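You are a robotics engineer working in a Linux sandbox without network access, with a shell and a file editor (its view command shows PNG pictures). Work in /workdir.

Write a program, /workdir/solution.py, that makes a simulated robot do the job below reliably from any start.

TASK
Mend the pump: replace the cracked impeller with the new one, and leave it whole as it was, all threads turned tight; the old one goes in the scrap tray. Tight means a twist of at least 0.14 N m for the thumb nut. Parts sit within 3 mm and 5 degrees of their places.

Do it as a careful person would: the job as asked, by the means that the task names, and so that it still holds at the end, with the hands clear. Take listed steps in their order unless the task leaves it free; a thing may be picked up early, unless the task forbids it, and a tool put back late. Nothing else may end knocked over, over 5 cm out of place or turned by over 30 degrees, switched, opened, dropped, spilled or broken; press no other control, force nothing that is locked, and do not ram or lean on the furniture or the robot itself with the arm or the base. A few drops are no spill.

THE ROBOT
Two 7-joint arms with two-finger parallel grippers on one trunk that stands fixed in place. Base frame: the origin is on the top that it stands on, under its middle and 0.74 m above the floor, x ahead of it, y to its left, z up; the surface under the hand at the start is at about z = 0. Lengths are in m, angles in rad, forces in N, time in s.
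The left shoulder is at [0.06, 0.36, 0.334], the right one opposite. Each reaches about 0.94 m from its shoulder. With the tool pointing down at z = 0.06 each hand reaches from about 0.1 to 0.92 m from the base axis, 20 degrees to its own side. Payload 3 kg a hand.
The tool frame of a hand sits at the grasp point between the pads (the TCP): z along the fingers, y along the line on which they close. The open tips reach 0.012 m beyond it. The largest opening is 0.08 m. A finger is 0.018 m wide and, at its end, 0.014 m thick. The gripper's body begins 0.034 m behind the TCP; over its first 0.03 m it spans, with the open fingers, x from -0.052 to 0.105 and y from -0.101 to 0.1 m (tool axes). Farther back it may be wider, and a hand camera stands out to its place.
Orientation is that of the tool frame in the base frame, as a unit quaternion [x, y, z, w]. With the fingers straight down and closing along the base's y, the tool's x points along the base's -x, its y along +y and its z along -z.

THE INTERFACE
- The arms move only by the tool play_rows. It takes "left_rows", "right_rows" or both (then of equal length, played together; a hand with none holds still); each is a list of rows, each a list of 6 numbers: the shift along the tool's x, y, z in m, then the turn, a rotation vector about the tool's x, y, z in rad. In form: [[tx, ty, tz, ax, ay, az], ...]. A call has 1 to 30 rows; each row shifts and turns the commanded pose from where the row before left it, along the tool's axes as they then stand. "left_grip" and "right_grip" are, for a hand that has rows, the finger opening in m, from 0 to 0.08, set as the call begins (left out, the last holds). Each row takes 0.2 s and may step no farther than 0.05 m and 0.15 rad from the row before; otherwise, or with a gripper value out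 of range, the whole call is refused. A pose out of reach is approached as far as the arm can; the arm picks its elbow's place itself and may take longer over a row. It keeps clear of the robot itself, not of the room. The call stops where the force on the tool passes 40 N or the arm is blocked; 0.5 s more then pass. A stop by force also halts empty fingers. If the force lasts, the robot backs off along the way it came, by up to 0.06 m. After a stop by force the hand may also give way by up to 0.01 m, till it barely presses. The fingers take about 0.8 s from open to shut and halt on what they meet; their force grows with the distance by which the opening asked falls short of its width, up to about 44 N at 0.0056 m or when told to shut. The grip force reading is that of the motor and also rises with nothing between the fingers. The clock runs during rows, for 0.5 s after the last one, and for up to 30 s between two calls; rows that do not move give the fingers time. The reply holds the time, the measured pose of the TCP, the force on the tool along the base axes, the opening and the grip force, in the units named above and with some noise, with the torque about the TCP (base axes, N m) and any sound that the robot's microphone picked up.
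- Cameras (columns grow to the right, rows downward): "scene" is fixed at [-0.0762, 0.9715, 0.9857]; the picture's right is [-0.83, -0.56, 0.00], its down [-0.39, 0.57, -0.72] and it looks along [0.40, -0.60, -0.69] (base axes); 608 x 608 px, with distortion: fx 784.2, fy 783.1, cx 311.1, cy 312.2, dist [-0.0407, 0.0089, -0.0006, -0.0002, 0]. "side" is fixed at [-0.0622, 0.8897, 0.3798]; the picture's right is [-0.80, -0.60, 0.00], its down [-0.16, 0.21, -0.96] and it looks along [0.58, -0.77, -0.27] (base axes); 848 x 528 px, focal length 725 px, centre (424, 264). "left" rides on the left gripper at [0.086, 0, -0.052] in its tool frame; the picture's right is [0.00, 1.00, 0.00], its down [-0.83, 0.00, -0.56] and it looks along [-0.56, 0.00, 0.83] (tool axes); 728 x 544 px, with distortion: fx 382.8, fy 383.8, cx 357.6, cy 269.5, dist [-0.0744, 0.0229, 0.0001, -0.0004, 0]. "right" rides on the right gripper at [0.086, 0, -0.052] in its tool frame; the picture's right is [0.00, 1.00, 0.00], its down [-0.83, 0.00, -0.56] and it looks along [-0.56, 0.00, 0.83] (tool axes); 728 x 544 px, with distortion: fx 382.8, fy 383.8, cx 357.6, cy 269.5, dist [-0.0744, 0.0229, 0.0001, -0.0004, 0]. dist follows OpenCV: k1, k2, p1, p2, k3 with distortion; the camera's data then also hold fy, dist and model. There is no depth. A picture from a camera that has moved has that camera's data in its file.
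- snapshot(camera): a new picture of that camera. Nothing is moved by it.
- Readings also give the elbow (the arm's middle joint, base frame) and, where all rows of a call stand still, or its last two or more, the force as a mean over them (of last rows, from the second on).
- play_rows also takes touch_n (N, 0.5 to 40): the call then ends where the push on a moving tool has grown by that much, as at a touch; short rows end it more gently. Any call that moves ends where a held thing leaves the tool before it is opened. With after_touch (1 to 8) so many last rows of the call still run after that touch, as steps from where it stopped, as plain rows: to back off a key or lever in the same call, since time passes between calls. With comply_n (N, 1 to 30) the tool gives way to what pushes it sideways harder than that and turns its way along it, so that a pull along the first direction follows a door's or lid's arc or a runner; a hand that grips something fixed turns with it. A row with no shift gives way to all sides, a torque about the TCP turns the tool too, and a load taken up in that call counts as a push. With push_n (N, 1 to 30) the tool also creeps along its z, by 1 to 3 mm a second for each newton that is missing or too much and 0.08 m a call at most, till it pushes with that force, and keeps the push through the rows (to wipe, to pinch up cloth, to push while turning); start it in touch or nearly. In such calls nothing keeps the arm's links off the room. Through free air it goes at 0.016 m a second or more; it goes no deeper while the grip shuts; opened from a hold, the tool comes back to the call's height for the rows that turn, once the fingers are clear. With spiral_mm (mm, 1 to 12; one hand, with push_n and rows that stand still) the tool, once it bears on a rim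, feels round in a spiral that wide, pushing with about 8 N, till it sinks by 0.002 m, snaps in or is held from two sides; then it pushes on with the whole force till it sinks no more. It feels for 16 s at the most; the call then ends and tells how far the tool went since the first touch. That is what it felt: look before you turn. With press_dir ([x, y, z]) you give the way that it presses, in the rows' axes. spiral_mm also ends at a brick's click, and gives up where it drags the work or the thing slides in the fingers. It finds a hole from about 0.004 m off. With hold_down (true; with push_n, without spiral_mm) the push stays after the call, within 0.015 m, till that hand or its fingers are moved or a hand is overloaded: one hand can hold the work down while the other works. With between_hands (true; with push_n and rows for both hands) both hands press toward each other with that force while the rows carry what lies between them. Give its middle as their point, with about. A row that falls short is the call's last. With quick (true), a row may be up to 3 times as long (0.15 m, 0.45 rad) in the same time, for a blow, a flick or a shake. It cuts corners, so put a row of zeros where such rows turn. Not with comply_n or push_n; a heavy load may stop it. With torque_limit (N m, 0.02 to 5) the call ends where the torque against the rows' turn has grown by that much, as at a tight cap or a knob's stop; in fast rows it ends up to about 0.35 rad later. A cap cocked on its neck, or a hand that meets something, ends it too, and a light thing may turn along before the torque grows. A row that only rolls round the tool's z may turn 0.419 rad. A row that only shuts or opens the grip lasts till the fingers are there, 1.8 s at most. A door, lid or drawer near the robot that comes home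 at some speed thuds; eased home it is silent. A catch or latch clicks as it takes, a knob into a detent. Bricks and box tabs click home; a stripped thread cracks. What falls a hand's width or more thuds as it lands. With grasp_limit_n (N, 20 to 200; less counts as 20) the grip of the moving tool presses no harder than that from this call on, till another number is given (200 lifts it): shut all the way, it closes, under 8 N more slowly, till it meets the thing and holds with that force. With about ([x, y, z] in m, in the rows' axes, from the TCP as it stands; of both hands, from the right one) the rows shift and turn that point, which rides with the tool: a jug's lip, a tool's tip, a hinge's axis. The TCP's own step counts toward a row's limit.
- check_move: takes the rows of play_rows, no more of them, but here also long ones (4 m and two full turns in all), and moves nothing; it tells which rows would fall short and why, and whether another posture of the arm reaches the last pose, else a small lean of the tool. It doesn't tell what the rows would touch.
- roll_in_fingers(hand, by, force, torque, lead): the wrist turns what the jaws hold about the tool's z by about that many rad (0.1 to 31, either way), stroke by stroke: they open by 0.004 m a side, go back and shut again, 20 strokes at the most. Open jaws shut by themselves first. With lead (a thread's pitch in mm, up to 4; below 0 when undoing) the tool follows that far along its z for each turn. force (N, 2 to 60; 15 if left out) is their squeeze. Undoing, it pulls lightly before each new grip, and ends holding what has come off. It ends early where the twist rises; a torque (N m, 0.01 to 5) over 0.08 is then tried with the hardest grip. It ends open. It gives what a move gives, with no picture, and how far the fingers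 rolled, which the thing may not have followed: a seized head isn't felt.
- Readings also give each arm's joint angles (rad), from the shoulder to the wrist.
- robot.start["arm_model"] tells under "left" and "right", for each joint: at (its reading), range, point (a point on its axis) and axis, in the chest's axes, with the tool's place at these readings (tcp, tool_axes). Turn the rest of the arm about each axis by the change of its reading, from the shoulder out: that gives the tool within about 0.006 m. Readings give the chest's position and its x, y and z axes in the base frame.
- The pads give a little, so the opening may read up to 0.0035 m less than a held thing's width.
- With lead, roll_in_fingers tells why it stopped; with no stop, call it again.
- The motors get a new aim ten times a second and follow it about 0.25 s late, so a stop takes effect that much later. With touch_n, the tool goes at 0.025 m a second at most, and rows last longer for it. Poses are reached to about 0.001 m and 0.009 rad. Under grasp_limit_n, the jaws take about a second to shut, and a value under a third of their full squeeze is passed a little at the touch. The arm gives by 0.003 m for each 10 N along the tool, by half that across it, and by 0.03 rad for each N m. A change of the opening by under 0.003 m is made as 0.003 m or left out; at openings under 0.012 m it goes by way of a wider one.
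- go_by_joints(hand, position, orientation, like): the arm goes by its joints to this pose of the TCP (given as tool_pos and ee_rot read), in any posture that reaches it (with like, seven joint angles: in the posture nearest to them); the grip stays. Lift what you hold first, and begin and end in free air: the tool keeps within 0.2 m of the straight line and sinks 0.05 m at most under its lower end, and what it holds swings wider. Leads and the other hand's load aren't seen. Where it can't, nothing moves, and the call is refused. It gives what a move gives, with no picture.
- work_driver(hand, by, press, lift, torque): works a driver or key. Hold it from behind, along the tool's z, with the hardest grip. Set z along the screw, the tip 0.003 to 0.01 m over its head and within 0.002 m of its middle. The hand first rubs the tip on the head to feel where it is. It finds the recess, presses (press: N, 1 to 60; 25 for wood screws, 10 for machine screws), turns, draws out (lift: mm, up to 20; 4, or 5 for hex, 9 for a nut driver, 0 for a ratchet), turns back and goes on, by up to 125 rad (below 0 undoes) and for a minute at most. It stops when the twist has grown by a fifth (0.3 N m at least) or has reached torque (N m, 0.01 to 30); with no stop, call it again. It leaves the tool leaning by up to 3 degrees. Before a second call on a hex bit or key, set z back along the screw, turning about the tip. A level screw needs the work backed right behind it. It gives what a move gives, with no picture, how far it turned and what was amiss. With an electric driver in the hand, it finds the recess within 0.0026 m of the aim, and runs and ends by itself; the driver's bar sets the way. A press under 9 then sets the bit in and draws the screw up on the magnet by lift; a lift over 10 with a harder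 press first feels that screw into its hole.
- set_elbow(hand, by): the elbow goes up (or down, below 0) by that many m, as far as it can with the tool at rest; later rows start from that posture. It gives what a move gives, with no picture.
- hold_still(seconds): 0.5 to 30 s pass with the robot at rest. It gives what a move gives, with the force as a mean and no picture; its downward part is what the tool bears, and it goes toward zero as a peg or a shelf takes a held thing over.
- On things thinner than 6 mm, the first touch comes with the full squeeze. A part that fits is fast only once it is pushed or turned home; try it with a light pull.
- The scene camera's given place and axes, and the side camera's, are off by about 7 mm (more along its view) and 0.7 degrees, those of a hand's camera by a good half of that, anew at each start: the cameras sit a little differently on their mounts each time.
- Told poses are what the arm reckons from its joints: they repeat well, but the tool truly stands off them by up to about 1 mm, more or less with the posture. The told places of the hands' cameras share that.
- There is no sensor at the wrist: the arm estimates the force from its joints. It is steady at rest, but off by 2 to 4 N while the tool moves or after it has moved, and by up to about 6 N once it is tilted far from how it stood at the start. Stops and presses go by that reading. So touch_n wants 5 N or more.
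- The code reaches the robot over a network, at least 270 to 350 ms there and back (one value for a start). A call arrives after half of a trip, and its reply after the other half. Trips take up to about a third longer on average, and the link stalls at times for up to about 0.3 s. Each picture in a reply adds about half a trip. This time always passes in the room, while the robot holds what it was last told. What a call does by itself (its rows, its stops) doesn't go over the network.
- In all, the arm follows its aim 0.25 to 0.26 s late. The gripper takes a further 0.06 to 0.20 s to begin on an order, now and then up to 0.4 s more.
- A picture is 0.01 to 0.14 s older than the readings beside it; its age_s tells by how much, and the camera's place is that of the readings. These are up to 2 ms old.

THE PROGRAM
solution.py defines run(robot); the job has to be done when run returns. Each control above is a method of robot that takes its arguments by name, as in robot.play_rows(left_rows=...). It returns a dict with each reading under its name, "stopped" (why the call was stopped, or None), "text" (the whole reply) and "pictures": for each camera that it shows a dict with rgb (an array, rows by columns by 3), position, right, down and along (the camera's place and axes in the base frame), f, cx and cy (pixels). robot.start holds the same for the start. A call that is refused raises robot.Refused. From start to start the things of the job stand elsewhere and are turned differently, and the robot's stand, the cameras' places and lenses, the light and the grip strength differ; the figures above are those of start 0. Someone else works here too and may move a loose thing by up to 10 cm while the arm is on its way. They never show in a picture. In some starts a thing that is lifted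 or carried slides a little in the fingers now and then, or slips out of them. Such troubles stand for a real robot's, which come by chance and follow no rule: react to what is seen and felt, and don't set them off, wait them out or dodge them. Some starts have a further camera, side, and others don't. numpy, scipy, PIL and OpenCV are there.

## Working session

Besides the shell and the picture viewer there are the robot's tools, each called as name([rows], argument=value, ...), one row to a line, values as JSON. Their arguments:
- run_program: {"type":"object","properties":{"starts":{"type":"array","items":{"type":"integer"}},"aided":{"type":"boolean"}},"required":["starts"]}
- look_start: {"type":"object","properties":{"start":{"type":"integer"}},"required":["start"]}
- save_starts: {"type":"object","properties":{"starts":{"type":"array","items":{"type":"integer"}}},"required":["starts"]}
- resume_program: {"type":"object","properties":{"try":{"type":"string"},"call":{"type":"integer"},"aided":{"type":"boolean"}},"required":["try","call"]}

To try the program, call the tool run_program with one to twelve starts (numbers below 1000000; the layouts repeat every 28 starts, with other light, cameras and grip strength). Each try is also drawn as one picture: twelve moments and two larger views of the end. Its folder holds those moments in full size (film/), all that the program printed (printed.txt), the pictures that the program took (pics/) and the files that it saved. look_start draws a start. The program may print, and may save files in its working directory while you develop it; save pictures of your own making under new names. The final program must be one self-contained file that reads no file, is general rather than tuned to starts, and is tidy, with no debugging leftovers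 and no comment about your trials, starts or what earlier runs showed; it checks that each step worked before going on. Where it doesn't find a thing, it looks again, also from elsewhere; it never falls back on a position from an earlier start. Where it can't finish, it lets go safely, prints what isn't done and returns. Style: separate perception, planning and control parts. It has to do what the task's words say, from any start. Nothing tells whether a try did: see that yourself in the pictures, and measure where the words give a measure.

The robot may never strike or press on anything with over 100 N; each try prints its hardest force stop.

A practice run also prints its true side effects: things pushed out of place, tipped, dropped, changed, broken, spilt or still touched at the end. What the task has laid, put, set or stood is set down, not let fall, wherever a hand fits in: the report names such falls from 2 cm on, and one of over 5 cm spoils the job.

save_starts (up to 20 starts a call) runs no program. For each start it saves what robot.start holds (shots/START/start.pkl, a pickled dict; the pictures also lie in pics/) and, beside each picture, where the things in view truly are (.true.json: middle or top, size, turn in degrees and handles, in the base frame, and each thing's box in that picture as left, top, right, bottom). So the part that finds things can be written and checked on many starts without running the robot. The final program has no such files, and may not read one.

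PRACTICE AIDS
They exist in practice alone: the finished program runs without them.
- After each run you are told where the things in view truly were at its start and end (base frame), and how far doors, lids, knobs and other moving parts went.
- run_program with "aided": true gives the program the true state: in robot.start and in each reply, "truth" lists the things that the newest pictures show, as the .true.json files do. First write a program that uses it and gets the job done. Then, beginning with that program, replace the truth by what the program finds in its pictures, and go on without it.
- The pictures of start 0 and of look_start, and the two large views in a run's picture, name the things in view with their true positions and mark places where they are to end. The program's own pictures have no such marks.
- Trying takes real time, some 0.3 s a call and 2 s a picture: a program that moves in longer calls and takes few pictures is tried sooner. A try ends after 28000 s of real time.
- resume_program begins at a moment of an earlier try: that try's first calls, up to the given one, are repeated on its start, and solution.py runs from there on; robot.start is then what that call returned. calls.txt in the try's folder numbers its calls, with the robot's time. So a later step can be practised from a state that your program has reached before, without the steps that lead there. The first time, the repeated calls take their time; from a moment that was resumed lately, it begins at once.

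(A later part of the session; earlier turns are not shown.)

```bash
cd /workdir; cat src/10_head.py src/20_camera.py; ls dev
```

```text
"""Mend the drain pump: open it, swap the cracked impeller for the new one, and close it tight."""
from collections import namedtuple
from functools import partial
from itertools import islice

import cv2
import numpy as np
from scipy.spatial.transform import Rotation

# ======================================================================================================================
# Geometry
# ======================================================================================================================

UP = np.array([0.0, 0.0, 1.0])


def wrap(angle, period=2 * np.pi):
    """The angle, less whole periods, that is nearest to zero."""
    return (angle + period / 2) % period - period / 2


def level(angle):
    """The level unit vector (or vectors) of that bearing."""
    return np.stack([np.cos(angle), np.sin(angle), np.zeros_like(angle, dtype=float)], -1)


def rotation(vector):
    return cv2.Rodrigues(np.asarray(vector, float))[0]


def rotation_vector(matrix):
    return cv2.Rodrigues(matrix)[0].ravel()


def apart(a, b):
    """The distance seen from above."""
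    return np.linalg.norm(np.asarray(a)[..., :2] - np.asarray(b)[..., :2], axis=-1)


def at_height(point, z):
    return np.array([point[0], point[1], z])


class Frame(namedtuple("Frame", "p axes")):
    """A place with an orientation. A thing's frame lies in the middle of its foot, with z up along its axis."""

    @property
    def yaw(self):
        return np.arctan2(self.axes[1, 0] - self.axes[0, 1], self.axes[0, 0] + self.axes[1, 1])

    @property
    def tilt(self):
        return np.arccos(np.clip(self.axes[2, 2], -1, 1))

    def point(self, local):
        return self.p + np.asarray(local, float) @ self.axes.T

    def local(self, point):
        return (point - self.p) @ self.axes

    def carry(self, inner):
        """The frame that stands at inner as seen from this one."""
        return Frame(self.point(inner.p), self.axes @ inner.axes)

    def relative(self, other):
        """The other frame as seen from this one."""
        return Frame(self.local(other.p), self.axes.T @ other.axes)

    def nudged(self, values, basis):
        """Shifted along the axes of basis and turned about them."""
        return basis.carry(Frame(values[:3], rotation(values[3:6]))).carry(basis.relative(self))


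def upright(p, yaw=0.0):
    return Frame(np.array(p, float), rotation(UP * yaw))


def cylinder(radius, low, high, centre=np.zeros(3), count=24):
    """The corners of an upright cylinder."""
    rim = centre + radius * level(np.linspace(0, 2 * np.pi, count, endpoint=False))
    return np.vstack([rim + UP * low, rim + UP * high])


def lattice(xs, ys, zs):
    """All points that have these coordinates."""
    return np.stack(np.meshgrid(xs, ys, zs), -1).reshape(-1, 3).astype(float)


# ======================================================================================================================
# The things of the job (m, rad)
# ======================================================================================================================

PLATE_SIZE, PLATE_TOP = np.array([0.1904, 0.1403]), 0.0087
TRAY_SIZE, TRAY_FLOOR, TRAY_RIM = np.array([0.15, 0.12]), 0.004, 0.020
LEAFLET_WIDTH, LEAFLET_DEPTH, LEAFLET_HEIGHT, LEAFLET_SLOPE = 0.42, 0.193, 0.265, 1.0

STUD_ANGLES = np.radians([90, 210, 330])            # from the outlet's direction
STUDS = 0.046 * level(STUD_ANGLES)
STUD_TOP, THREAD_TOP, NUT_SEAT, PITCH = 0.093, 0.090, 0.084, 0.001
SHAFT_TOP, IMPELLER_SEAT, HOUSING_SEAT = 0.068, 0.057, 0.054
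TABLE_HUE = np.array([0.23, -0.27])                 # log(red / green), log(blue / green)
TIGHT = 0.14                                        # N m

# pieces: convex bodies. marks: circles on its upper side and its foot, as (middle, radius, sign of the step in
# brightness going outward). tilts: the angles at which it can lie when tipped. turns: how many ways round it looks the
# same (0 for any). grip: the TCP's height over its foot when it is held. width: what the fingers read then.
# opening: how far they open for it.
Part = namedtuple("Part", "name colour pieces marks tilts turns radius height grip width opening")

KNURL, COLLAR = cylinder(0.0096, 0.003, 0.014), cylinder(0.0075, 0, 0.003)
NUT = Part("thumb nut", "dark", [KNURL, COLLAR], [(UP * 0.014, 0.0032, 1), (UP * 0, 0.0032, 1), (UP * 0, 0.0075, -1)],
           tilts=(0.87, np.pi / 2, np.pi), turns=0, radius=0.010, height=0.014,
           grip=0.015, width=0.0183, opening=0.028)
NEW_IMPELLER = Part("new impeller", "white",
                    [cylinder(0.0072, 0, 0.0201), lattice([-0.022, 0.022], [-0.00125, 0.00125], [0, 0.012]),
                     lattice([-0.00125, 0.00125], [-0.022, 0.022], [0, 0.012])], [(UP * 0.0201, 0.0072, 0)],
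                    tilts=(np.pi / 2, 2.39, np.pi), turns=4, radius=0.022, height=0.021,
                    grip=0.0252, width=0.0127, opening=0.026)
OLD_IMPELLER = NEW_IMPELLER._replace(name="cracked impeller", colour="tan")
HOUSING = Part("housing", "grey",
               [cylinder(0.035, 0, 0.0295, count=40), cylinder(0.0162, 0.030, 0.0535),
                cylinder(0.0098, 0.025, 0.0637)[:, ::-1] + [0, 0.0184, 0.0162],
                *(cylinder(0.008, 0, 0.030, stud) for stud in STUDS)],
               [(UP * 0.054, 0.0128, 1), *((stud + UP * 0.030, 0.0033, 1) for stud in STUDS)],
               tilts=(), turns=1, radius=0.068, height=0.054, grip=0.047, width=0.0314, opening=0.046)


def fingers(opening):
    """The two fingers as convex bodies in the tool frame."""
    tip = lattice([-0.009, 0.009], [0.0, 0.015], [-0.010, 0.011])
    stem = np.vstack([lattice([-0.010, 0.010], [0.007, 0.017], [-0.008]),
                      lattice([-0.014, 0.014], [0.020, 0.044], [-0.036])])
    return [(piece + [0, opening / 2, 0]) * [1, side, 1] for piece in (tip, stem) for side in (1, -1)]


# ======================================================================================================================
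# Perception
# ======================================================================================================================

class View:
    """One picture of a hand camera, with the geometry that ties it to the base frame."""

    def __init__(self, picture, tool, opening, mount=np.zeros(6), gains=np.ones(3)):
        u, _, vt = np.linalg.svd(np.array([picture["right"], picture["down"], picture["along"]], float).T)
        self.told = Frame(np.array(picture["position"], float), u @ vt)
        self.camera = self.told.nudged(mount, self.told)
        self.tool = tool
        self.focal = np.array([picture["f"], picture.get("fy", picture["f"])], float)
        self.centre = np.array([picture["cx"], picture["cy"]], float)
        self.distortion = np.array(picture.get("dist", np.zeros(5)), float)
        self.rgb = cv2.GaussianBlur(np.asarray(picture["rgb"], np.float32), (0, 0), 0.7)
        self.cues = colour_cues(self.rgb * gains.astype(np.float32))
        self.tones = tones_of(self.cues)
        self.cues["seen"] = np.ones(self.rgb.shape[:2], np.float32)
        self.hide(fingers(opening), tool)

    def hide(self, pieces, frame):
        """Leave out of account what these bodies cover."""
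        self.cues["seen"] *= 1 - cv2.dilate(self.draw(pieces, frame), np.ones((5, 5), np.uint8))

    def project(self, points):
        local = self.camera.local(points)
        x, y = np.moveaxis(local[..., :2] / np.maximum(local[..., 2:], 1e-3), -1, 0)
        beyond = np.maximum(np.hypot(x, y) / 1.4, 1.0)          # the lens model ends at the picture's corners
        x, y = x / beyond, y / beyond
        k1, k2, p1, p2, k3 = self.distortion
        r2 = x * x + y * y
        gain = 1 + r2 * (k1 + r2 * (k2 + r2 * k3))
        bent = np.stack([x * gain + 2 * p1 * x * y + p2 * (r2 + 2 * x * x),
                         y * gain + 2 * p2 * x * y + p1 * (r2 + 2 * y * y)], -1)
        return bent * beyond[..., None] * self.focal + self.centre

    def before_lens(self, corners):
        """Points that span what of a convex body lies in front of the camera."""
        depth = self.camera.local(corners)[:, 2:] - 0.01
        front = depth[:, 0] > 0
        shares = depth[front, None] / (depth[front, None] - depth[~front])
        cuts = corners[front, None] + shares * (corners[~front] - corners[front, None])
        return np.vstack([corners[front], cuts.reshape(-1, 3)])

    def draw(self, pieces, frame):
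        """The mask of the pixels that these bodies would cover."""
        mask = np.zeros(self.rgb.shape[:2], np.uint8)
        for corners in filter(len, (self.before_lens(frame.point(piece)) for piece in pieces)):
            cv2.fillConvexPoly(mask, cv2.convexHull(np.int32(self.project(corners) * 16)), 1, shift=4)
        return mask

    def sample(self, cue, pixels):
        """The cue's values at a two-dimensional array of pixels; zero outside the picture."""
        return sample(self.cues[cue], pixels)

    def at(self, cue, points):
        return self.sample(cue, self.project(points)[None])[0]


def sample(image, pixels):
    pixels = pixels.astype(np.float32)
    return cv2.remap(image, pixels[..., 0], pixels[..., 1], cv2.INTER_LINEAR)


def colour_gains(picture):
    """Channel gains that give the table, which fills most of an overview, its usual hue."""
    rgb = cv2.GaussianBlur(np.asarray(picture["rgb"], np.float32), (0, 0), 1.0)[::4, ::4].reshape(-1, 3) + 6
    hues = np.log(rgb[:, [0, 2]] / rgb[:, [1]])
    table = np.median(hues, 0)
    for share in (0.6, 0.5, 0.5, 0.4, 0.4, 0.4):
        distances = np.linalg.norm(hues - table, axis=1)
        table = np.median(hues[distances <= np.quantile(distances, share)], 0)
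    return np.exp(np.insert(TABLE_HUE - table, 1, 0.0))


def sunshine(red, blue, light):
    """How much warmer than usual each pixel is lit, going by wood that is as bright: sun is brighter and warmer than
    shade. No pixel is taken to be cooler than grey for that."""
    warmth = (red - blue) / 2
    wood = (np.abs(red + blue - TABLE_HUE.sum()) < 0.1) & (warmth > 0.1)
    if wood.mean() < 0.1:
        return 0.0
    samples = np.stack([light[wood], warmth[wood]], 1)[::16]
    levels, warmths = np.transpose([np.median(each, 0) for each in np.array_split(samples[samples[:, 0].argsort()], 6)])
    excess = np.maximum.accumulate(warmths) - np.ptp(TABLE_HUE) / 2
    excess -= np.clip(excess, -0.03, 0.015)
    return np.minimum(np.interp(light, levels, excess), np.maximum(warmth - 0.04, 0))


def colour_cues(rgb):
    """Masks of the colours that matter, and the pictures in which edges are traced."""
    r, g, b = np.moveaxis(cv2.GaussianBlur(rgb, (0, 0), 0.8) + 6, 2, 0)
    red, blue, light = np.log(r / g), np.log(b / g), np.log(rgb.mean(2) + 12)
    sun = np.float32(sunshine(red, blue, light))
    red, blue = red - sun, blue + sun
    wood = (red > 0.09) & (red < 0.42) & (blue < -0.10) & (blue > -0.55) & (red + blue < 0.14)
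    teal = (red + blue < -0.085) & (red < 0.0) & (blue > -0.3) & (blue < 0.16)
    usual = np.median(light[wood] if wood.any() else light)
    shade = np.maximum(usual - light, 0)
    dull = (red > -0.15) & (red < 0.2) & (blue > -0.27) & (red - blue < 0.34 + 0.16 * shade) & (light < usual + 0.5)
    masks = {
        "wood": wood,
        "teal": teal,
        "grey": ~teal & (red > -0.1) & (red < 0.14) & (blue > -0.21) & (blue < 0.14),
        "dark": (dull | (shade > 0.75)) & (blue < 0.2),
        "pale": (np.abs(red) < 0.16) & (np.abs(blue) < 0.22) & (light > usual - 0.15),
        "white": (red > -0.12) & (red < 0.18) & (blue > -0.23) & (blue < 0.15) & (light > usual - 0.9),
        "tan": (red > 0.15) & (red < 0.6) & (blue < -0.36) & (red + blue < 0.1),
        "brass": (blue < -0.5) | (light > usual + 0.9),
        "blue": (blue > 0.2) & (red < 0.0),
        "red": (red + blue > 0.24) & (red > 0.2),
        "yellow": (blue < -0.5) & (red + blue < -0.35),
    }
    cues = {name: np.float32(mask) for name, mask in masks.items()}
    cues.update(light=light, redness=red, blueness=blue, colour=np.log(rgb + 12),
                greenish=2 * (rgb[..., 1] - rgb[..., 0]) / (rgb[..., 1] + rgb[..., 0] + 24))
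    return cues


TONES = 16 ** 3


def tones_of(cues):
    """For each pixel, the number of its class of brightness and hue."""
    grades = (cues["light"] - 2.5) / 0.2, (cues["redness"] - cues["blueness"]) / 0.12 + 8, \
        (cues["redness"] + cues["blueness"]) / 0.16 + 8.5
    return np.ravel_multi_index(np.int32(grades), (16, 16, 16), mode="clip")


# A piece of outline in a thing's own frame: points on it, its direction there, a direction that leads outward, the cue
# that steps there, the sign of that step going outward (0 for any change), and the colour that lies beyond, if known.
Edge = namedtuple("Edge", "points along outward cue sign beyond", defaults=[None])
Fit = namedtuple("Fit", "frame support")


def best_of(fits):
    return max(fits, key=lambda fit: fit.support)


def round_edge(centre, radius, sign):
    angles = np.linspace(0, 2 * np.pi, int(np.clip(radius * 5000, 24, 64)), endpoint=False)
    return Edge(centre + radius * level(angles), level(angles + np.pi / 2), level(angles),
                "light" if sign else "colour", sign)


def normals_of(edge, frame, view):
    """An edge's pixels and its outward normals there."""
    pixels, along, outward = (view.project(frame.point(edge.points + 1e-3 * way))
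                              for way in (0.0, edge.along, edge.outward))
    normals = (along - pixels)[:, ::-1] * [1, -1]
    normals *= np.sign((normals * (outward - pixels)).sum(1, keepdims=True))
    return pixels, normals / (np.linalg.norm(normals, axis=1, keepdims=True) + 1e-9)


def silhouette(pieces, frame, view):
    """The outline that these bodies together show to the camera."""
    rows = []
    for piece in pieces:
        hull = piece[cv2.convexHull(np.float32(view.project(frame.point(piece))), returnPoints=False)[:, 0]]
        for a, b in zip(hull, np.roll(hull, -1, 0)):
            length = np.linalg.norm(b - a)
            count = int(np.ceil(length / 0.002))
            for share in (np.arange(count) + 0.5) / count:
                point = a + (b - a) * share
                rows.append([point, (b - a) / length, (point - piece.mean(0)) * 50])
    edge = Edge(*np.swapaxes(rows, 0, 1), "colour", 0)
    pixels, normals = normals_of(edge, frame, view)
    outer = sample(view.draw(pieces, frame), (pixels + 3 * normals)[None])[0] == 0
    return Edge(edge.points[outer], edge.along[outer], edge.outward[outer], "colour", 0)


def trace(edge, frame, view, reach):
    """Look for the step along each normal. Returns where it lies, the normals, which were found and which in sight."""
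    pixels, normals = normals_of(edge, frame, view)
    offsets = np.arange(-reach - 1.0, reach + 1.01, 0.25)
    profile = view.sample(edge.cue, pixels[:, None] + normals[:, None] * offsets[:, None])
    step, offsets = profile[:, 6:] - profile[:, :-6], offsets[3:-3]
    step = step * edge.sign if edge.sign else np.sqrt((step ** 2).mean(2))
    peaks = (step[:, 1:-1] >= step[:, :-2]) & (step[:, 1:-1] > step[:, 2:])
    best = (step[:, 1:-1] * peaks * np.exp(-(offsets[1:-1] / reach) ** 2)).argmax(1) + 1
    rows = np.arange(len(best))
    before, peak, after = step[rows, best - 1], step[rows, best], step[rows, best + 1]
    shift = offsets[best] + 0.125 * (before - after) / np.minimum(before - 2 * peak + after, -1e-6)
    in_sight = view.sample("seen", pixels[:, None] + normals[:, None] * [[-2], [2]]).min(1) > 0.99
    found = in_sight & peaks[rows, best - 1] & (peak > 0.04)
    pixels = pixels + normals * np.where(found, shift, 0)[:, None]
    found &= view.sample("seen", pixels[None])[0] > 0.99
    if edge.beyond:
        found &= view.sample(edge.beyond, (pixels + 4 * normals)[None])[0] > 0.5
    return pixels, normals, found, in_sight


def fit_values(views, outline, arrange, start, spread, reaches):
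    """Fit values so that a thing's outline lies on the edges in the views; spread is how far from zero they may be.
    arrange(values, view) gives the thing's frame. Returns them and the share of the outline that the edges bear out."""
    values, support = np.array(start, float), 0.0
    for reach in reaches:
        traced = []
        for view in views:
            frame = arrange(values, view)
            parts = [(e.points, *trace(e, frame, view, reach)) for e in outline(frame, view) if len(e.points)]
            traced.append([np.concatenate(column) for column in zip(*parts)])

        def misses(trial):
            rows = []
            for each, (points, pixels, normals, found, _) in zip(views, traced):
                placed = arrange(trial, each).point(points)
                rows.append(((each.project(placed) - pixels) * normals).sum(1)[found])
            return np.concatenate(rows)

        miss = misses(values)
        slopes = np.stack([(misses(values + nudge) - miss) / 1e-5 for nudge in np.eye(len(values)) * 1e-5], 1)
        change = np.zeros(len(values))
        for scale in np.array([1, 0.6, 0.4, 0.3, 0.3]) * reach:
            weighted = slopes.T / (1 + ((miss + slopes @ change) / scale) ** 2) ** 2 / 4
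            change = np.linalg.solve(weighted @ slopes + np.diag(spread ** -2.0),
                                     -weighted @ miss - values / spread ** 2)
        values += change
        support = (np.abs(misses(values)) < 1.0).sum() / max(sum(t[4].sum() for t in traced), 30)
    return values, support


def fit_frame(views, outline, frame, spread, reaches, basis=None):
    """Fit a thing's frame; spread is how far off it may be along and about the axes of basis."""
    basis = basis or upright(frame.p)
    values, support = fit_values(views, outline, lambda v, view: frame.nudged(v, basis), np.zeros(6), spread, reaches)
    return Fit(frame.nudged(values, basis), support)


class Grid:
    """A level map of the table, onto which views are laid."""

    def __init__(self, centre, half, cell):
        self.cell = cell
        xs, ys = (np.arange(c - half, c + half, cell) for c in centre[:2])
        self.points = np.stack([*np.meshgrid(xs, ys, indexing="ij"), np.zeros((len(xs), len(ys)))], -1)

    def lay(self, views, cues, height):
        """Maps of the cues in a level plane; each cell is taken from the nearest view that sees it."""
        maps, nearest = np.zeros((len(cues), *self.points.shape[:2]), np.float32), np.inf
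        for view in views:
            pixels = view.project(self.points + UP * height)
            distance = np.where(view.sample("seen", pixels) > 0.99, apart(self.points, view.camera.p), np.inf)
            maps = np.where(distance < nearest, [view.sample(cue, pixels) for cue in cues], maps)
            nearest = np.minimum(nearest, distance)
        return maps

    def score(self, terms, half, yaw=0.0):
        """How well a pattern fits at each cell. A term is a map and a stencil, which is a function of x and y in the
        thing's frame; it scores the map's mean under the stencil."""
        span = np.arange(-int(half / self.cell), int(half / self.cell) + 1) * self.cell
        x, y = np.meshgrid(span, span, indexing="ij")
        x, y = x * np.cos(yaw) + y * np.sin(yaw), y * np.cos(yaw) - x * np.sin(yaw)
        kernels = [np.float32(stencil(x, y)) for _, stencil in terms]
        return sum(cv2.filter2D(image, -1, kernel / kernel.sum(), borderType=cv2.BORDER_CONSTANT)
                   for (image, _), kernel in zip(terms, kernels))

    def match(self, terms, half, yaws, allowed):
        """The place where a pattern fits best, with its score."""
        scores = np.array([np.where(allowed, self.score(terms, half, yaw), -np.inf) for yaw in yaws])
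        turn, *cell = np.unravel_index(scores.argmax(), scores.shape)
        return Fit(upright(self.points[tuple(cell)], yaws[turn]), float(scores.max()))


def band(size, inner, outer):
    """The stencil of a strip along a rectangle's border, from inner to outer (outward counts as positive)."""
    def stencil(x, y):
        outside = np.maximum(np.abs(x) - size[0] / 2, np.abs(y) - size[1] / 2)
        return (outside >= inner) & (outside <= outer)
    return stencil


def ring(inner, outer):
    return lambda x, y: (np.hypot(x, y) >= inner) & (np.hypot(x, y) <= outer)


def strip(near, far, inner, outer):
    """The stencil from near to far along x, and from inner to outer on both sides of it."""
    return lambda x, y: (x >= near) & (x <= far) & (np.abs(y) >= inner) & (np.abs(y) <= outer)
base.py
build.sh
cal0R.pkl
catch.py
core0.py
drop.py
ds.pkl
ds.py
ds2.pkl
ds2.py
ds3.pkl
ds3.py
ds4.py
dt.py
dt2.py
e1.py
e2.py
e3.py
ed.py
f1.py
harness.py
hue.py
hue2.py
k1.py
kin.py
layouts.py
lg.py
m1.py
m2.py
m3.py
m4.py
mk.sh
mkr.sh
mont.py
p1.py
p2.py
p3.py
p4.py
p5.py
peek.py
pic.py
q1.py
r1.py
ref.py
ref2.py
refus.py
refus2.py
s1.py
s2.py
sh2.py
show.py
slips.py
stuck.py
sun.py
t1.py
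t2.py
t3.py
torque.py
util.py
vis.py
x1.py
x10.py
x2.py
x3.py
x4.py
x5.py
x6.py
x7.py
x8.py
x9.py
```

```bash
cd /workdir; cat src/30_pump.py
```

```text
def search_rectangle(views, colour, size, height, near, within):
    """The rough place of a coloured rectangle on the table, or None."""
    best, yaws = Fit(upright(near), 0.0), np.radians(np.arange(0, 180, 5))
    for half, cell in ((within, 0.005), (0.012, 0.0015)):
        grid = Grid(best.frame.p, half + 0.14, cell)
        own, wood = grid.lay(views, (colour, "wood"), height)
        terms = [(own - wood, band(size, -0.018, -0.001)), (wood - own, band(size, 0.001, 0.016)),
                 (-wood, band(size, -1, 0))]
        best = grid.match(terms, 0.14, yaws, apart(grid.points, best.frame.p) < half)
        yaws = best.frame.yaw + np.radians(np.arange(-4, 4.1, 1))
    return best.frame if best.support > 0.9 else None


def search_tray(views, colour, near, within):
    return search_rectangle(views, colour, TRAY_SIZE, TRAY_RIM * 0.7, near, within)


def search_pump(views, near, within):
    """The rough place of the pump, or None. Its yellow coil tells which way round it stands."""
    plate = search_rectangle(views, "teal", PLATE_SIZE, PLATE_TOP / 2, near, within)
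    if plate is None:
        return None
    coil = lattice([-0.05, -0.04], np.linspace(-0.025, 0.025, 6), [0.02, 0.03, 0.04])
    return max((plate, upright(plate.p, plate.yaw + np.pi)),
               key=lambda pump: sum(view.at("yellow", pump.point(coil)).mean() for view in views))


def search_leaflet(views, pump):
    """The middle of the foot of the leaflet's face, which stands behind the pump with x away from it, or None."""
    grid = Grid(pump.p + [0.2, 0, 0], 0.55, 0.005)
    wood, pale = grid.lay(views, ("wood", "pale"), 0.0)
    half = LEAFLET_WIDTH / 2
    terms = [(pale - wood, strip(0.003, 0.03, 0, half)), (wood - pale, strip(-0.02, -0.002, 0, half)),
             (0.4 * (wood - pale), strip(-0.005, 0.015, half + 0.005, half + 0.03))]
    allowed = (grid.points[..., 0] > pump.p[0] + 0.06) & (apart(grid.points, pump.p) < 0.42)
    best = grid.match(terms, half + 0.04, np.radians(np.arange(-16, 17, 2)), allowed)
    return best.frame if best.support > 0.9 else None


def search_cloth(views, pump):
    """Points that cover the yellow cloth beside the work."""
    grid = Grid(pump.p, 0.8, 0.02)
    yellow, = grid.lay(views, ("yellow",), 0.03)
    thick = cv2.morphologyEx(np.uint8(yellow > 0.5), cv2.MORPH_OPEN, np.ones((3, 3), np.uint8)) > 0
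    return grid.points[thick & (apart(grid.points, pump.p) > 0.15)]


def bare_table(views, centre):
    """Points of a grid on the table, and how far the bare wood reaches around each."""
    grid = Grid(centre, 0.45, 0.005)
    wood = np.max([grid.lay([view], ("wood",), 0.0)[0] for view in views], 0)
    room = cv2.distanceTransform(cv2.medianBlur(np.uint8(wood > 0.5), 3), cv2.DIST_L2, 5) * grid.cell
    return grid.points[::2, ::2].reshape(-1, 3), room[::2, ::2].ravel()


def plate_edges(pump, view):
    """The jig plate's silhouette: its lower edge on the sides that face the camera, else its upper edge."""
    eye, edges = pump.local(view.camera.p), []
    for axis, sign in ((0, 1), (0, -1), (1, 1), (1, -1)):
        outward, along = np.eye(3)[axis] * sign, np.eye(3)[1 - axis]
        height = 0.0 if sign * eye[axis] > PLATE_SIZE[axis] / 2 else PLATE_TOP
        shares = np.linspace(-0.44, 0.44, 24)[:, None]
        points = outward * PLATE_SIZE[axis] / 2 + along * shares * PLATE_SIZE[1 - axis] + UP * height
        edges.append(Edge(points, along, outward, "greenish", -1, "wood"))
    return edges


def pump_outline(circles):
    """The outline, for a frame and a view, of the plate and these circles above it."""
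    return lambda pump, view: plate_edges(pump, view) + [round_edge(*each) for each in circles]


INLET_CIRCLES = [(UP * (HOUSING_SEAT + HOUSING.height), HOUSING.marks[0][1], 1)]
NUT_CIRCLES = [(stud + UP * (NUT_SEAT + NUT.height), NUT.marks[0][1], 1) for stud in STUDS]
STANDING = np.array([0.01, 0.01, 1e-6, 1e-6, 1e-6, 0.1])


def calibrate(views, pump, doubt):
    """Fit the camera's mount and the closed pump's place, known to within doubt, to views from several sides."""
    def arrange(trial, view):
        view.camera = view.told.nudged(trial[6:], view.told)
        return pump.nudged(trial, pump)

    spread = np.r_[STANDING * doubt / 0.01, np.full(3, 0.004), np.full(3, 0.008)]
    values, _ = fit_values(views, plate_edges, arrange, np.zeros(12), spread, (24, 16, 8, 4))
    values, support = fit_values(views, pump_outline(INLET_CIRCLES + NUT_CIRCLES), arrange, values, spread,
                                 (8, 5, 3, 2, 2))
    return Fit(pump.nudged(values, pump), support), values[6:]


def refine_pump(view, pump, closed):
    """The pump's exact place from one near view, or None if it isn't where it was."""
    rough = fit_frame([view], plate_edges, pump, STANDING, (12, 6, 3)).frame
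    fit = fit_frame([view], pump_outline(INLET_CIRCLES if closed else []), rough, STANDING, (3, 2, 2))
    return fit.frame if fit.support > 0.35 else None


def part_outline(part):
    """The outline, for a frame and a view, of a part and those of its marks that face the camera."""
    def outline(frame, view):
        eye = frame.local(view.camera.p)
        facing = [mark for mark in part.marks if eye[2] * (1 if mark[0].any() else -1) > 0.3 * np.linalg.norm(eye)]
        return [silhouette(part.pieces, frame, view)] + [round_edge(*mark) for mark in facing]
    return outline


def overlap(view, part, frame):
    """How well the part's silhouette fits a patch of its colour that stands out from its ground: 1 at best."""
    mask = view.draw(part.pieces, frame)
    left, top, width, height = cv2.boundingRect(mask)
    rim = 1 + int(0.004 * view.focal[0] / np.linalg.norm(frame.p - view.camera.p))
    window = np.s_[max(top - rim, 0):top + height + rim, max(left - rim, 0):left + width + rim]
    mask, tones, seen = mask[window], view.tones[window], view.cues["seen"][window] > 0
    inside, around = (mask > 0) & seen, (cv2.dilate(mask, np.ones((2 * rim + 1,) * 2, np.uint8)) > mask) & seen
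    if inside.sum() < max(0.6 * mask.sum(), 50) or around.sum() < 50:
        return 0.0
    within, beside = (np.bincount(tones[region], minlength=TONES) / region.sum() for region in (inside, around))
    own = view.cues[part.colour][window]
    share = own[inside].mean()
    if part is NUT:
        collar = (view.draw([COLLAR], frame) > view.draw([KNURL], frame) * (frame.local(view.camera.p)[2] > 0))[window]
        if collar[inside].mean() > 0.1:
            agreeing = np.where(collar, view.cues["brass"][window], own)
            share = min(agreeing[inside].mean(), agreeing[inside & collar].mean())
    distinct = (1 - np.minimum(within, beside).sum()) * min(share / 0.6, 1)
    return float(0.7 * distinct + 0.3 * (share - own[around].mean()))


def climb(score, frame, step, spin):
    """Slide and turn a frame on the level, in ever smaller steps, while that raises its score."""
    best = Fit(frame, score(frame))
    moves = [sign * move for move in np.diag([step, step, 0, 0, 0, spin]) if move.any() for sign in (1, -1)]
    for scale in (1, 0.5, 0.25, 0.125):
        for _ in range(8):
            tries = [best.frame.nudged(move * scale, upright(best.frame.p)) for move in moves]
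            better = best_of(Fit(each, score(each)) for each in tries)
            if better.support <= best.support:
                break
            best = better
    return best


def search_spots(view, part, near, within, height):
    """Spots of the part's size and colour, at that height, that differ from their ground on all sides; best first."""
    grid = Grid(near, within + 2.5 * part.radius, 0.002)
    own, brass, seen, *tone = (grid.score([(image, ring(0, part.radius / 2))], part.radius) for image in
                               grid.lay([view], (part.colour, "brass", "seen", "light", "redness", "blueness"), height))
    own, tone = own + brass * (part is NUT), np.stack(tone, -1) / (seen[..., None] + 1e-6) * [0.4, 1, 1]
    steps = np.int32(level(np.arange(8) * np.pi / 4)[:, :2] * (part.radius + 0.014) / grid.cell)
    contrasts = np.sort([np.linalg.norm(tone - np.roll(tone, step, (0, 1)), axis=-1) for step in steps], 0)
    merits = np.minimum(contrasts[1], 0.3) * own * (seen > 0.7) * (apart(grid.points, near) < within)
    while merits.max() > 0.02:
        spot = grid.points[np.unravel_index(merits.argmax(), merits.shape)]
        merits[apart(grid.points, spot) < part.radius * 1.2] = 0
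        yield spot


def stances(part, tilt, spot):
    """The frames, turned all ways, in which a part rests at this tilt with its middle over that spot."""
    tipped = Frame(np.zeros(3), rotation(level(np.pi / 4) * tilt))
    lowest = tipped.point(np.vstack(part.pieces))[:, 2].min()
    tipped = tipped._replace(p=at_height(-tipped.point(UP * part.height / 2), -lowest))
    turns = 1 if np.sin(tilt) > 0.1 else part.turns
    yaws = np.arange(0, 2 * np.pi / turns, np.pi / 9) if turns else [0.0]
    return [upright(spot, yaw).carry(tipped) for yaw in yaws]


def search_part(view, part, near, within, floor):
    """Rough fits of a loose part, standing or tipped, best first. floor(point) is the height of what lies there."""
    fits, score, step = [], partial(overlap, view, part), max(part.radius / 10, 0.003)
    spots = search_spots(view, part, near, within, floor(near) + part.height / 2)
    for spot in [near, *islice(spots, int(0.24 / part.radius))]:
        for tilt in (0, *part.tilts):
            frames = stances(part, tilt, at_height(spot, floor(spot)))
            frames = sorted(frames, key=score)[-4:] if tilt else frames
            fits.append(best_of(climb(score, frame, step, 0.12 * (len(frames) > 1)) for frame in frames))
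    return sorted(fits, key=lambda fit: -fit.support)


def settle(view, part, rough, reach, leaning=False):
    """Fit a loose part's outline, as it rests on the level or, if leaning, on an edge. Unlikely stances score less."""
    spread = np.array([0.006, 0.006, 0.004, 0.1, 0.1, 0.1]) if leaning else STANDING * [0.3, 0.3, 1, 1, 1, 1]
    reaches = [each for each in (12, 8, 5, 3, 2, 2) if each <= reach]
    frame, support = fit_frame([view], part_outline(part), rough, spread, reaches)
    return Fit(frame, support + overlap(view, part, frame) - 0.15 * leaning - 0.12 * (frame.tilt > 2.9))


def match_part(view, part, near, within, floor):
    """Exact fits of a loose part at its likeliest places, and in every stance at the best of them."""
    fits = []
    for rough, _ in search_part(view, part, near, within, floor)[:12]:
        fits += [settle(view, part, rough, 5), settle(view, part, rough, 12, leaning=True)]
    middle = best_of(fits).frame.point(UP * part.height / 2)
    return fits + [settle(view, part, frame, 12) for tilt in part.tilts
                   for frame in stances(part, tilt, at_height(middle, floor(middle)))]


def find_part(view, part, near, within, floor):
    """The exact frame of a loose part within that distance, or None. The nearest good match counts."""
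    fits = match_part(view, part, near, within, floor)
    good = [fit for fit in fits if fit.support > max(1.3, best_of(fits).support - 0.15)]
    nearest = min((fit.frame for fit in good), key=lambda frame: apart(frame.p, near), default=None)
    return nearest and best_of(fit for fit in good if apart(fit.frame.p, nearest.p) < 2 * part.radius).frame


def shows_part(view, part, frame):
    """Whether the part stands at that frame. An impeller may be turned any way."""
    yaws = np.arange(9) * np.pi / 18 if part.turns > 1 else [frame.yaw]
    rough = max((upright(frame.p, yaw) for yaw in yaws), key=partial(overlap, view, part))
    spread = np.array([0.001, 0.001, 0.001, 0.01, 0.01, 0.05 if part.turns else 1e-6])
    frame, support = fit_frame([view], part_outline(part), rough, spread, (6, 4, 2, 2))
    return support + overlap(view, part, frame) > 1.15


def refine_held(view, part, hold):
    """The frame, as seen from the tool, of a part that was gripped at hold and may have slid or swung since.
    Where the view doesn't show it well, the hold is taken to be the same."""
    def refit(frame):
        return fit_frame([view], part_outline(part), frame, spread, (4, 3, 2, 2), view.tool)

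    spread = np.array([0.0002, 0.0001, 0.002, 0.002, 0.005, 0.02])
    gripped = view.tool.carry(hold)
    fits = [refit(gripped._replace(p=gripped.p - UP * slide)) for slide in np.arange(-0.002, 0.0125, 0.001)]
    best = refit(best_of(fits).frame)
    return view.tool.relative(best.frame) if best.support > 0.4 else hold


def shows_ground(view, colour, centre, radius):
    """Whether what can be seen of that level disc has this colour."""
    disc = np.vstack([cylinder(share * radius, 0, 0, centre) for share in (0.3, 0.65, 1.0)])
    seen = view.at("seen", disc)
    return (view.at(colour, disc) * seen).sum() >= 0.7 * seen.sum()
```

```bash
cd /workdir; cat src/50_arm.py; grep -n "def viewpoint" -A25 src/40_plan.py; cat dev/util.py; sed -n 1,40p dev/base.py
```

```text
# ======================================================================================================================
# Control
# ======================================================================================================================

class Setback(Exception):
    """Something didn't work out that may on another try."""


class Obstacle(Setback):
    """An arm didn't get to a pose, so that the next try should choose another."""


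def needed(value, lack):
    """The value, unless it is None."""
    if value is None:
        raise Setback(lack)
    return value


class Arm:
    """Moves one arm and reads its senses."""

    def __init__(self, robot, hand, planner):
        self.robot, self.hand, self.planner = robot, hand, planner
        self.mount, self.gains = np.zeros(6), None          # of its camera
        self.item = self.hold = None                        # what it carries, and that thing's frame seen from the tool
        self.way_back = []                                  # the last swing, reversed
        self.report = ""                                    # the text of the last reply
        self.read(robot.start)
        self.adopt_pose()

    def read(self, reply):
        self.tool = Frame(np.array(reply[self.hand + "_tool_pos"], float),
                          Rotation.from_quat(reply[self.hand + "_ee_rot"]).as_matrix())
        self.joints, self.opening = reply[self.hand + "_joint angles"], reply[self.hand + "_opening"]

    def adopt_pose(self):
        """Take the measured pose for the commanded one, as the robot does after a stop."""
        model, axes = self.planner.model, self.tool.axes
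        yaw = model.heading(self.tool.p) - model.sense * self.joints[6]
        yaw += wrap(np.arctan2(-axes[0, 1], axes[1, 1]) - yaw)
        self.command, self.aim = self.tool, Pose(self.tool.p, yaw, np.arctan2(axes[2, 0], -axes[2, 2]))

    def shun(self, pose, reason, turns=(0,)):
        """Have the planner avoid this pose, turned by these angles, for now. Returns the setback to raise."""
        self.planner.shunned += [pose.turned(angle) for angle in turns]
        return Obstacle(reason)

    def order(self, control, goal, **arguments):
        """Give one order that ends at goal. Returns whether it ended early, at a touch or twist that it waited for."""
        reply = control(**arguments)
        self.read(reply)
        self.report, feeling = reply["text"], "spiral_mm" in arguments
        stop = reply["stopped"] or ("out of reach" if "out of reach" in self.report else "")
        if feeling or stop and "row's line" not in self.report:
            self.adopt_pose()
        else:
            self.aim = goal.at(self.tool.p[2]) if stop else goal
            self.command = self.aim.frame
        if self.item and self.opening < self.item.part.width / 2:
            self.item.place = upright(at_height(self.tool.carry(self.hold).p, 0))
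            lost, self.item = self.item, None
            raise Setback(f"the {lost.part.name} slipped out of the fingers")
        if stop and "asked" not in stop and not feeling:
            raise self.shun(goal, stop) if "blocked" in stop or "reach" in stop else Setback(stop)
        return bool(stop)

    def play(self, poses, grip=None, **options):
        """Pass through these poses, a row for each."""
        frames = [self.command] + [pose.frame for pose in poses]
        steps = [a.relative(b) for a, b in zip(frames, frames[1:])]
        options[self.hand + "_rows"] = [np.r_[step.p, rotation_vector(step.axes)].round(7).tolist() for step in steps]
        if grip is not None:
            options[self.hand + "_grip"] = grip
        return self.order(self.robot.play_rows, poses[-1], **options)

    def slide(self, *goals, step=0.02, **options):
        """Go in straight lines through poses near by."""
        poses = []
        for a, b in zip((self.aim, *goals), goals):
            shift, turn = np.linalg.norm(b.p - a.p), np.hypot(b.yaw - a.yaw, b.lean - a.lean)
            count = min(int(max(shift / step, turn / 0.1)) + 1, 28)
            poses += [Pose(*(x + (y - x) * (i + 1) / count for x, y in zip(a, b))) for i in range(count)]
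        return self.play(poses, **options)

    def rise(self, by, step=0.01):
        self.slide(self.aim.moved(UP * by), step=step)

    def lower(self, z, force=6.0, step=0.003):
        """Go straight down to that height or till something pushes back. Returns whether it did."""
        return self.slide(self.aim.at(z), step=step, touch_n=force)

    def come_down(self, z):
        """Go straight down to that height, where nothing should be in the way."""
        if self.lower(z, 8.0, 0.01) and self.tool.p[2] > z + 0.002:
            self.rise(0.004)
            if self.lower(z, 8.0, 0.01) and self.tool.p[2] > z + 0.002:
                raise self.shun(self.aim, "something is in the hand's way")

    def grip(self, opening):
        self.play([self.aim], opening)

    def stroke(self, goal, grip, step=0.4, **options):
        """Set the fingers at the goal's place, then roll to its yaw. Returns whether the twist asked for ended it."""
        start, count = goal._replace(yaw=self.aim.yaw), int(abs(goal.yaw - self.aim.yaw) / step) + 1
        yaws = np.linspace(start.yaw, goal.yaw, count + 1)
        return self.play([start] + [goal._replace(yaw=yaw) for yaw in yaws], grip, **options)

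    def swing(self, start, end):
        """Rise to start and go to end by the joints. Returns whether the robot does both."""
        try:
            if self.aim.p[2] < start.p[2] - 0.001:
                self.slide(start)
        except Obstacle:
            self.planner.ceilings.append(self.aim.p)
            return False
        try:
            self.order(self.robot.go_by_joints, end, hand=self.hand, position=end.p.tolist(),
                       orientation=Rotation.from_matrix(end.frame.axes).as_quat().tolist(),
                       like=self.planner.model.solve(end).tolist())
        except self.robot.Refused:
            self.planner.refused.append(end.p)
            return False
        self.way_back = [(end, start)]
        return True

    def route_to(self, goal):
        """The swings to above goal, or None. Out of a tight place they lead back the way it was entered."""
        load = [self.hold.point(piece) for piece in self.item.part.pieces] if self.item else []
        swept = np.vstack([HAND, *fingers(self.opening), *load])
        route = self.planner.route(self.aim, goal, swept)
        if route is None and self.way_back and apart(self.aim.p, self.way_back[0][0].p) < 0.02:
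            route = self.planner.route(self.way_back[0][1], goal, swept)
            return route and self.way_back + route
        return route

    def travel(self, goal):
        """Go to any pose: up as far as needed, across, and down. Where the robot won't, go another way."""
        planner = self.planner
        planner.refused, planner.ceilings = [], []
        route = self.route_to(goal)
        while route and not all(self.swing(start, end) for start, end in route):
            route = self.route_to(goal) if len(planner.refused + planner.ceilings) < 3 else None
        if route is None:
            turns = np.arange(4) * np.pi / 4 if planner.refused else (0,)
            raise self.shun(goal, "there is no free way for the hand", turns)
        if goal.p[2] < self.aim.p[2] - 0.001:
            self.come_down(goal.p[2])

    def look(self):
        """A view from the hand's camera."""
        picture = self.robot.snapshot(camera=self.hand)["pictures"][self.hand]
        if self.gains is None:
            self.gains = colour_gains(picture)
        return View(picture, self.tool, self.opening, self.mount, self.gains)

    def clasp(self, item):
        """Shut the fingers, and check that they have met the item."""
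        self.grip(0.0)
        width = item.part.width
        if not (width / 2 < self.opening < item.opening if item.tipped else abs(self.opening - width) < 0.003):
            raise Setback(f"the fingers didn't meet the {item.part.name}")

    def take(self, item, frame):
        """Count the item, which stood at frame when the fingers shut, as carried from now on."""
        self.item, self.hold = item, self.tool.relative(frame)
        item.fitted, item.place, item.doubtful = False, None, True

    def let_go(self, part):
        """Open the fingers and draw the hand off the part."""
        self.grip(max(part.opening, self.opening + 0.01))
        self.rise(0.035)

    def release(self):
        """Leave the carried item where it is."""
        item, self.item = self.item, None
        item.place = self.tool.carry(self.hold)
        self.let_go(item.part)

    def bear_on(self, rim, depth):
        """Lower the carried part past the pose in which it would stand on a rim, till it bears on something.
        Returns whether it has sunk in by depth."""
        self.slide(rim.at(self.aim.p[2]))
        if self.lower(rim.p[2] + 0.003):
            raise Setback(f"the {self.item.part.name} has shifted in the fingers")
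        self.lower(rim.p[2] - depth - 0.003, step=0.002)
        return self.tool.p[2] < rim.p[2] - depth

    def feel_round(self):
        """Press the carried part on the rim that bears it, and feel round for the way in."""
        start = self.tool.p
        self.play([self.aim] * 2, push_n=8, spiral_mm=3, press_dir=(-UP @ self.command.axes).tolist())
        if apart(self.tool.p, start) > 0.005:
            raise Setback(f"the {self.item.part.name} has slid off its place")

    def holds_fast(self):
        """Whether the gripped thing withstands a light pull. If it does, the hand gives way again."""
        start, before = self.aim, self.tool.p[2]
        self.rise(0.004, step=0.002)
        if self.tool.p[2] - before > 0.002:
            return False
        self.slide(start, step=0.002)
        return True
306:    def viewpoint(self, target, distance, turn=0.0, leans=(0.45, 0.25, 0.0)):
307-        """A pose from which the camera sees the target from about that distance, or None."""
308-        heading = self.model.heading(target)
309-        for farther in (0.0, 0.04, 0.08):
310-            for shift in (0.0, 0.03, -0.03, 0.06):
311-                for lean in leans:
312-                    pose = Pose(target + shift * level(heading), heading + turn * self.model.sense, lean)
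313-                    pose = pose.moved(-pose.frame.axes @ (CAMERA + SIGHT * (distance + farther + 0.17 * abs(lean))))
314-                    if self.gap(pose.frame.point(np.vstack([HAND, *fingers(0.08)]))) > 0.015 and self.allows(pose):
315-                        return pose
316-        return None
317-
318-    def swing_gap(self, start, goal, swept):
319-        """The least clearance of these tool points, and of the arm, as the joints swing from start to goal."""
320-        ends = [self.model.solve(pose) for pose in (start, goal)]
321-        if any(joints is None for joints in ends):
322-            return -np.inf
323-        line, gaps = np.linspace(start.p, goal.p, 25), []
324-        for joints in np.linspace(*ends, 25):
325-            tool = self.model.forward(joints)[0]
326-            body = tool.point(swept)
327-            gaps += [self.gap(body), body[:, 2].min(), self.arm_gap(joints),
328-                     0.18 - np.linalg.norm(line - tool.p, axis=1).min(), tool.p[2] - line[:, 2].min() + 0.045]
329-        return min(gaps)
330-
331-    def swing(self, start, goal, swept):
import pickle,glob,time,sys
for f in sorted(glob.glob('/workdir/src/[1-6]*.py')): exec(open(f).read())
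np.set_printoptions(precision=4,suppress=True,linewidth=200)
def load(f):
    d=pickle.load(open(f,'rb'))
    if isinstance(d,dict) and 'pic' in d and d['pic']['rgb'].ndim<3: d['pic']['rgb']=cv2.imdecode(d['pic']['rgb'],1)
    return d
def mk(d,mount=None,gains=None):
    if isinstance(d,str): d=load(d)
    return View(d['pic'],Frame(d['p'],d['R']),d['opening'],d.get('mount',np.zeros(6)) if mount is None else mount,d.get('gains',np.ones(3)) if gains is None else gains)
def tr(d,name):
    return [(t['centre'],t['yaw'],t['tilt']) for t in d['truth'] or [] if t['name']==name and 'centre' in t]
def draw(view,P,k=2,col=(0,255,0),gamma=0.7,around=None,half=110):
    im=cv2.resize(np.uint8(255*(np.clip(view.rgb,0,255)/255)**gamma),None,fx=k,fy=k,interpolation=cv2.INTER_CUBIC)
    for u in view.project(np.vstack(P)): cv2.circle(im,tuple(int(a) for a in np.round((u+0.5)*k-0.5)),1,col,-1)
    if around is not None:
        u=np.clip(view.project(around).astype(int),half,[728-half,544-half]); im=im[k*(u[1]-half):k*(u[1]+half),k*(u[0]-half):k*(u[0]+half)]
    return im[::-1,::-1]
def pts(outline,frame,view): return [frame.point(e.points) for e in outline(frame,view)]
def save(im): cv2.imwrite('/workdir/pics/a.png',np.ascontiguousarray(im[:,:,::-1]))
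def sheet(ims,nc):
    ims=list(ims)
    while len(ims)%nc: ims.append(ims[0]*0)
    save(np.vstack([np.hstack(ims[i:i+nc]) for i in range(0,len(ims),nc)]))
import numpy as np, pickle, cv2, time
from scipy.spatial.transform import Rotation as Rot
np.set_printoptions(precision=4, suppress=True, linewidth=200)

def down(yaw, tilt=0.0):
    R0 = np.diag([-1.0, 1.0, -1.0])
    return Rot.from_euler('z', yaw).as_matrix() @ R0 @ Rot.from_euler('y', tilt).as_matrix()

def extra(r):
    return ' | '.join(l for l in r['text'].split('\n') if not l.startswith(('left_', 'right_', 'chest', 'time_s', 'truth', 'left joints', 'right joints')))

def truth(r, name, near=None):
    t = [t for t in r.get('truth', []) if t['name'] == name]
    if near is not None: t = sorted(t, key=lambda t: np.linalg.norm(np.array(t['centre'][:2]) - near[:2]))
    return (t[0]['centre'], t[0]['yaw'], t[0]['tilt']) if t else None

class Arm:
    def __init__(s, robot, hand):
        s.robot, s.hand = robot, hand
        s.take(robot.start); s.cp, s.cR = s.p.copy(), s.R.copy()
    def take(s, r):
        s.r = r
        s.p = np.array(r[s.hand + '_tool_pos'], float)
        s.R = Rot.from_quat(r[s.hand + '_ee_rot']).as_matrix()
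        s.opening = r[s.hand + '_opening']
        s.force = np.array(r[s.hand + '_contact_force']); s.moment = np.array(r[s.hand + '_moment'])
        s.q = np.array(r[s.hand + '_joint angles'])
        return r
    def yaw(s): return np.arctan2(-s.R[0, 1], s.R[1, 1])
    def rows(s, p, R, step=0.04, turn=0.13):
        rv = Rot.from_matrix(s.cR.T @ R).as_rotvec()
        d = np.array(p) - s.cp
        n = max(1, int(np.ceil(max(np.linalg.norm(d) / step, np.linalg.norm(rv) / turn))))
        out = []
        for i in range(n):
            Ri = s.cR @ Rot.from_rotvec(rv * i / n).as_matrix()
            out.append([float(v) for v in np.r_[Ri.T @ d / n, rv / n]])
        return out
    def play(s, rows, grip=None, **kw):
        for i in range(0, len(rows), 30):
```

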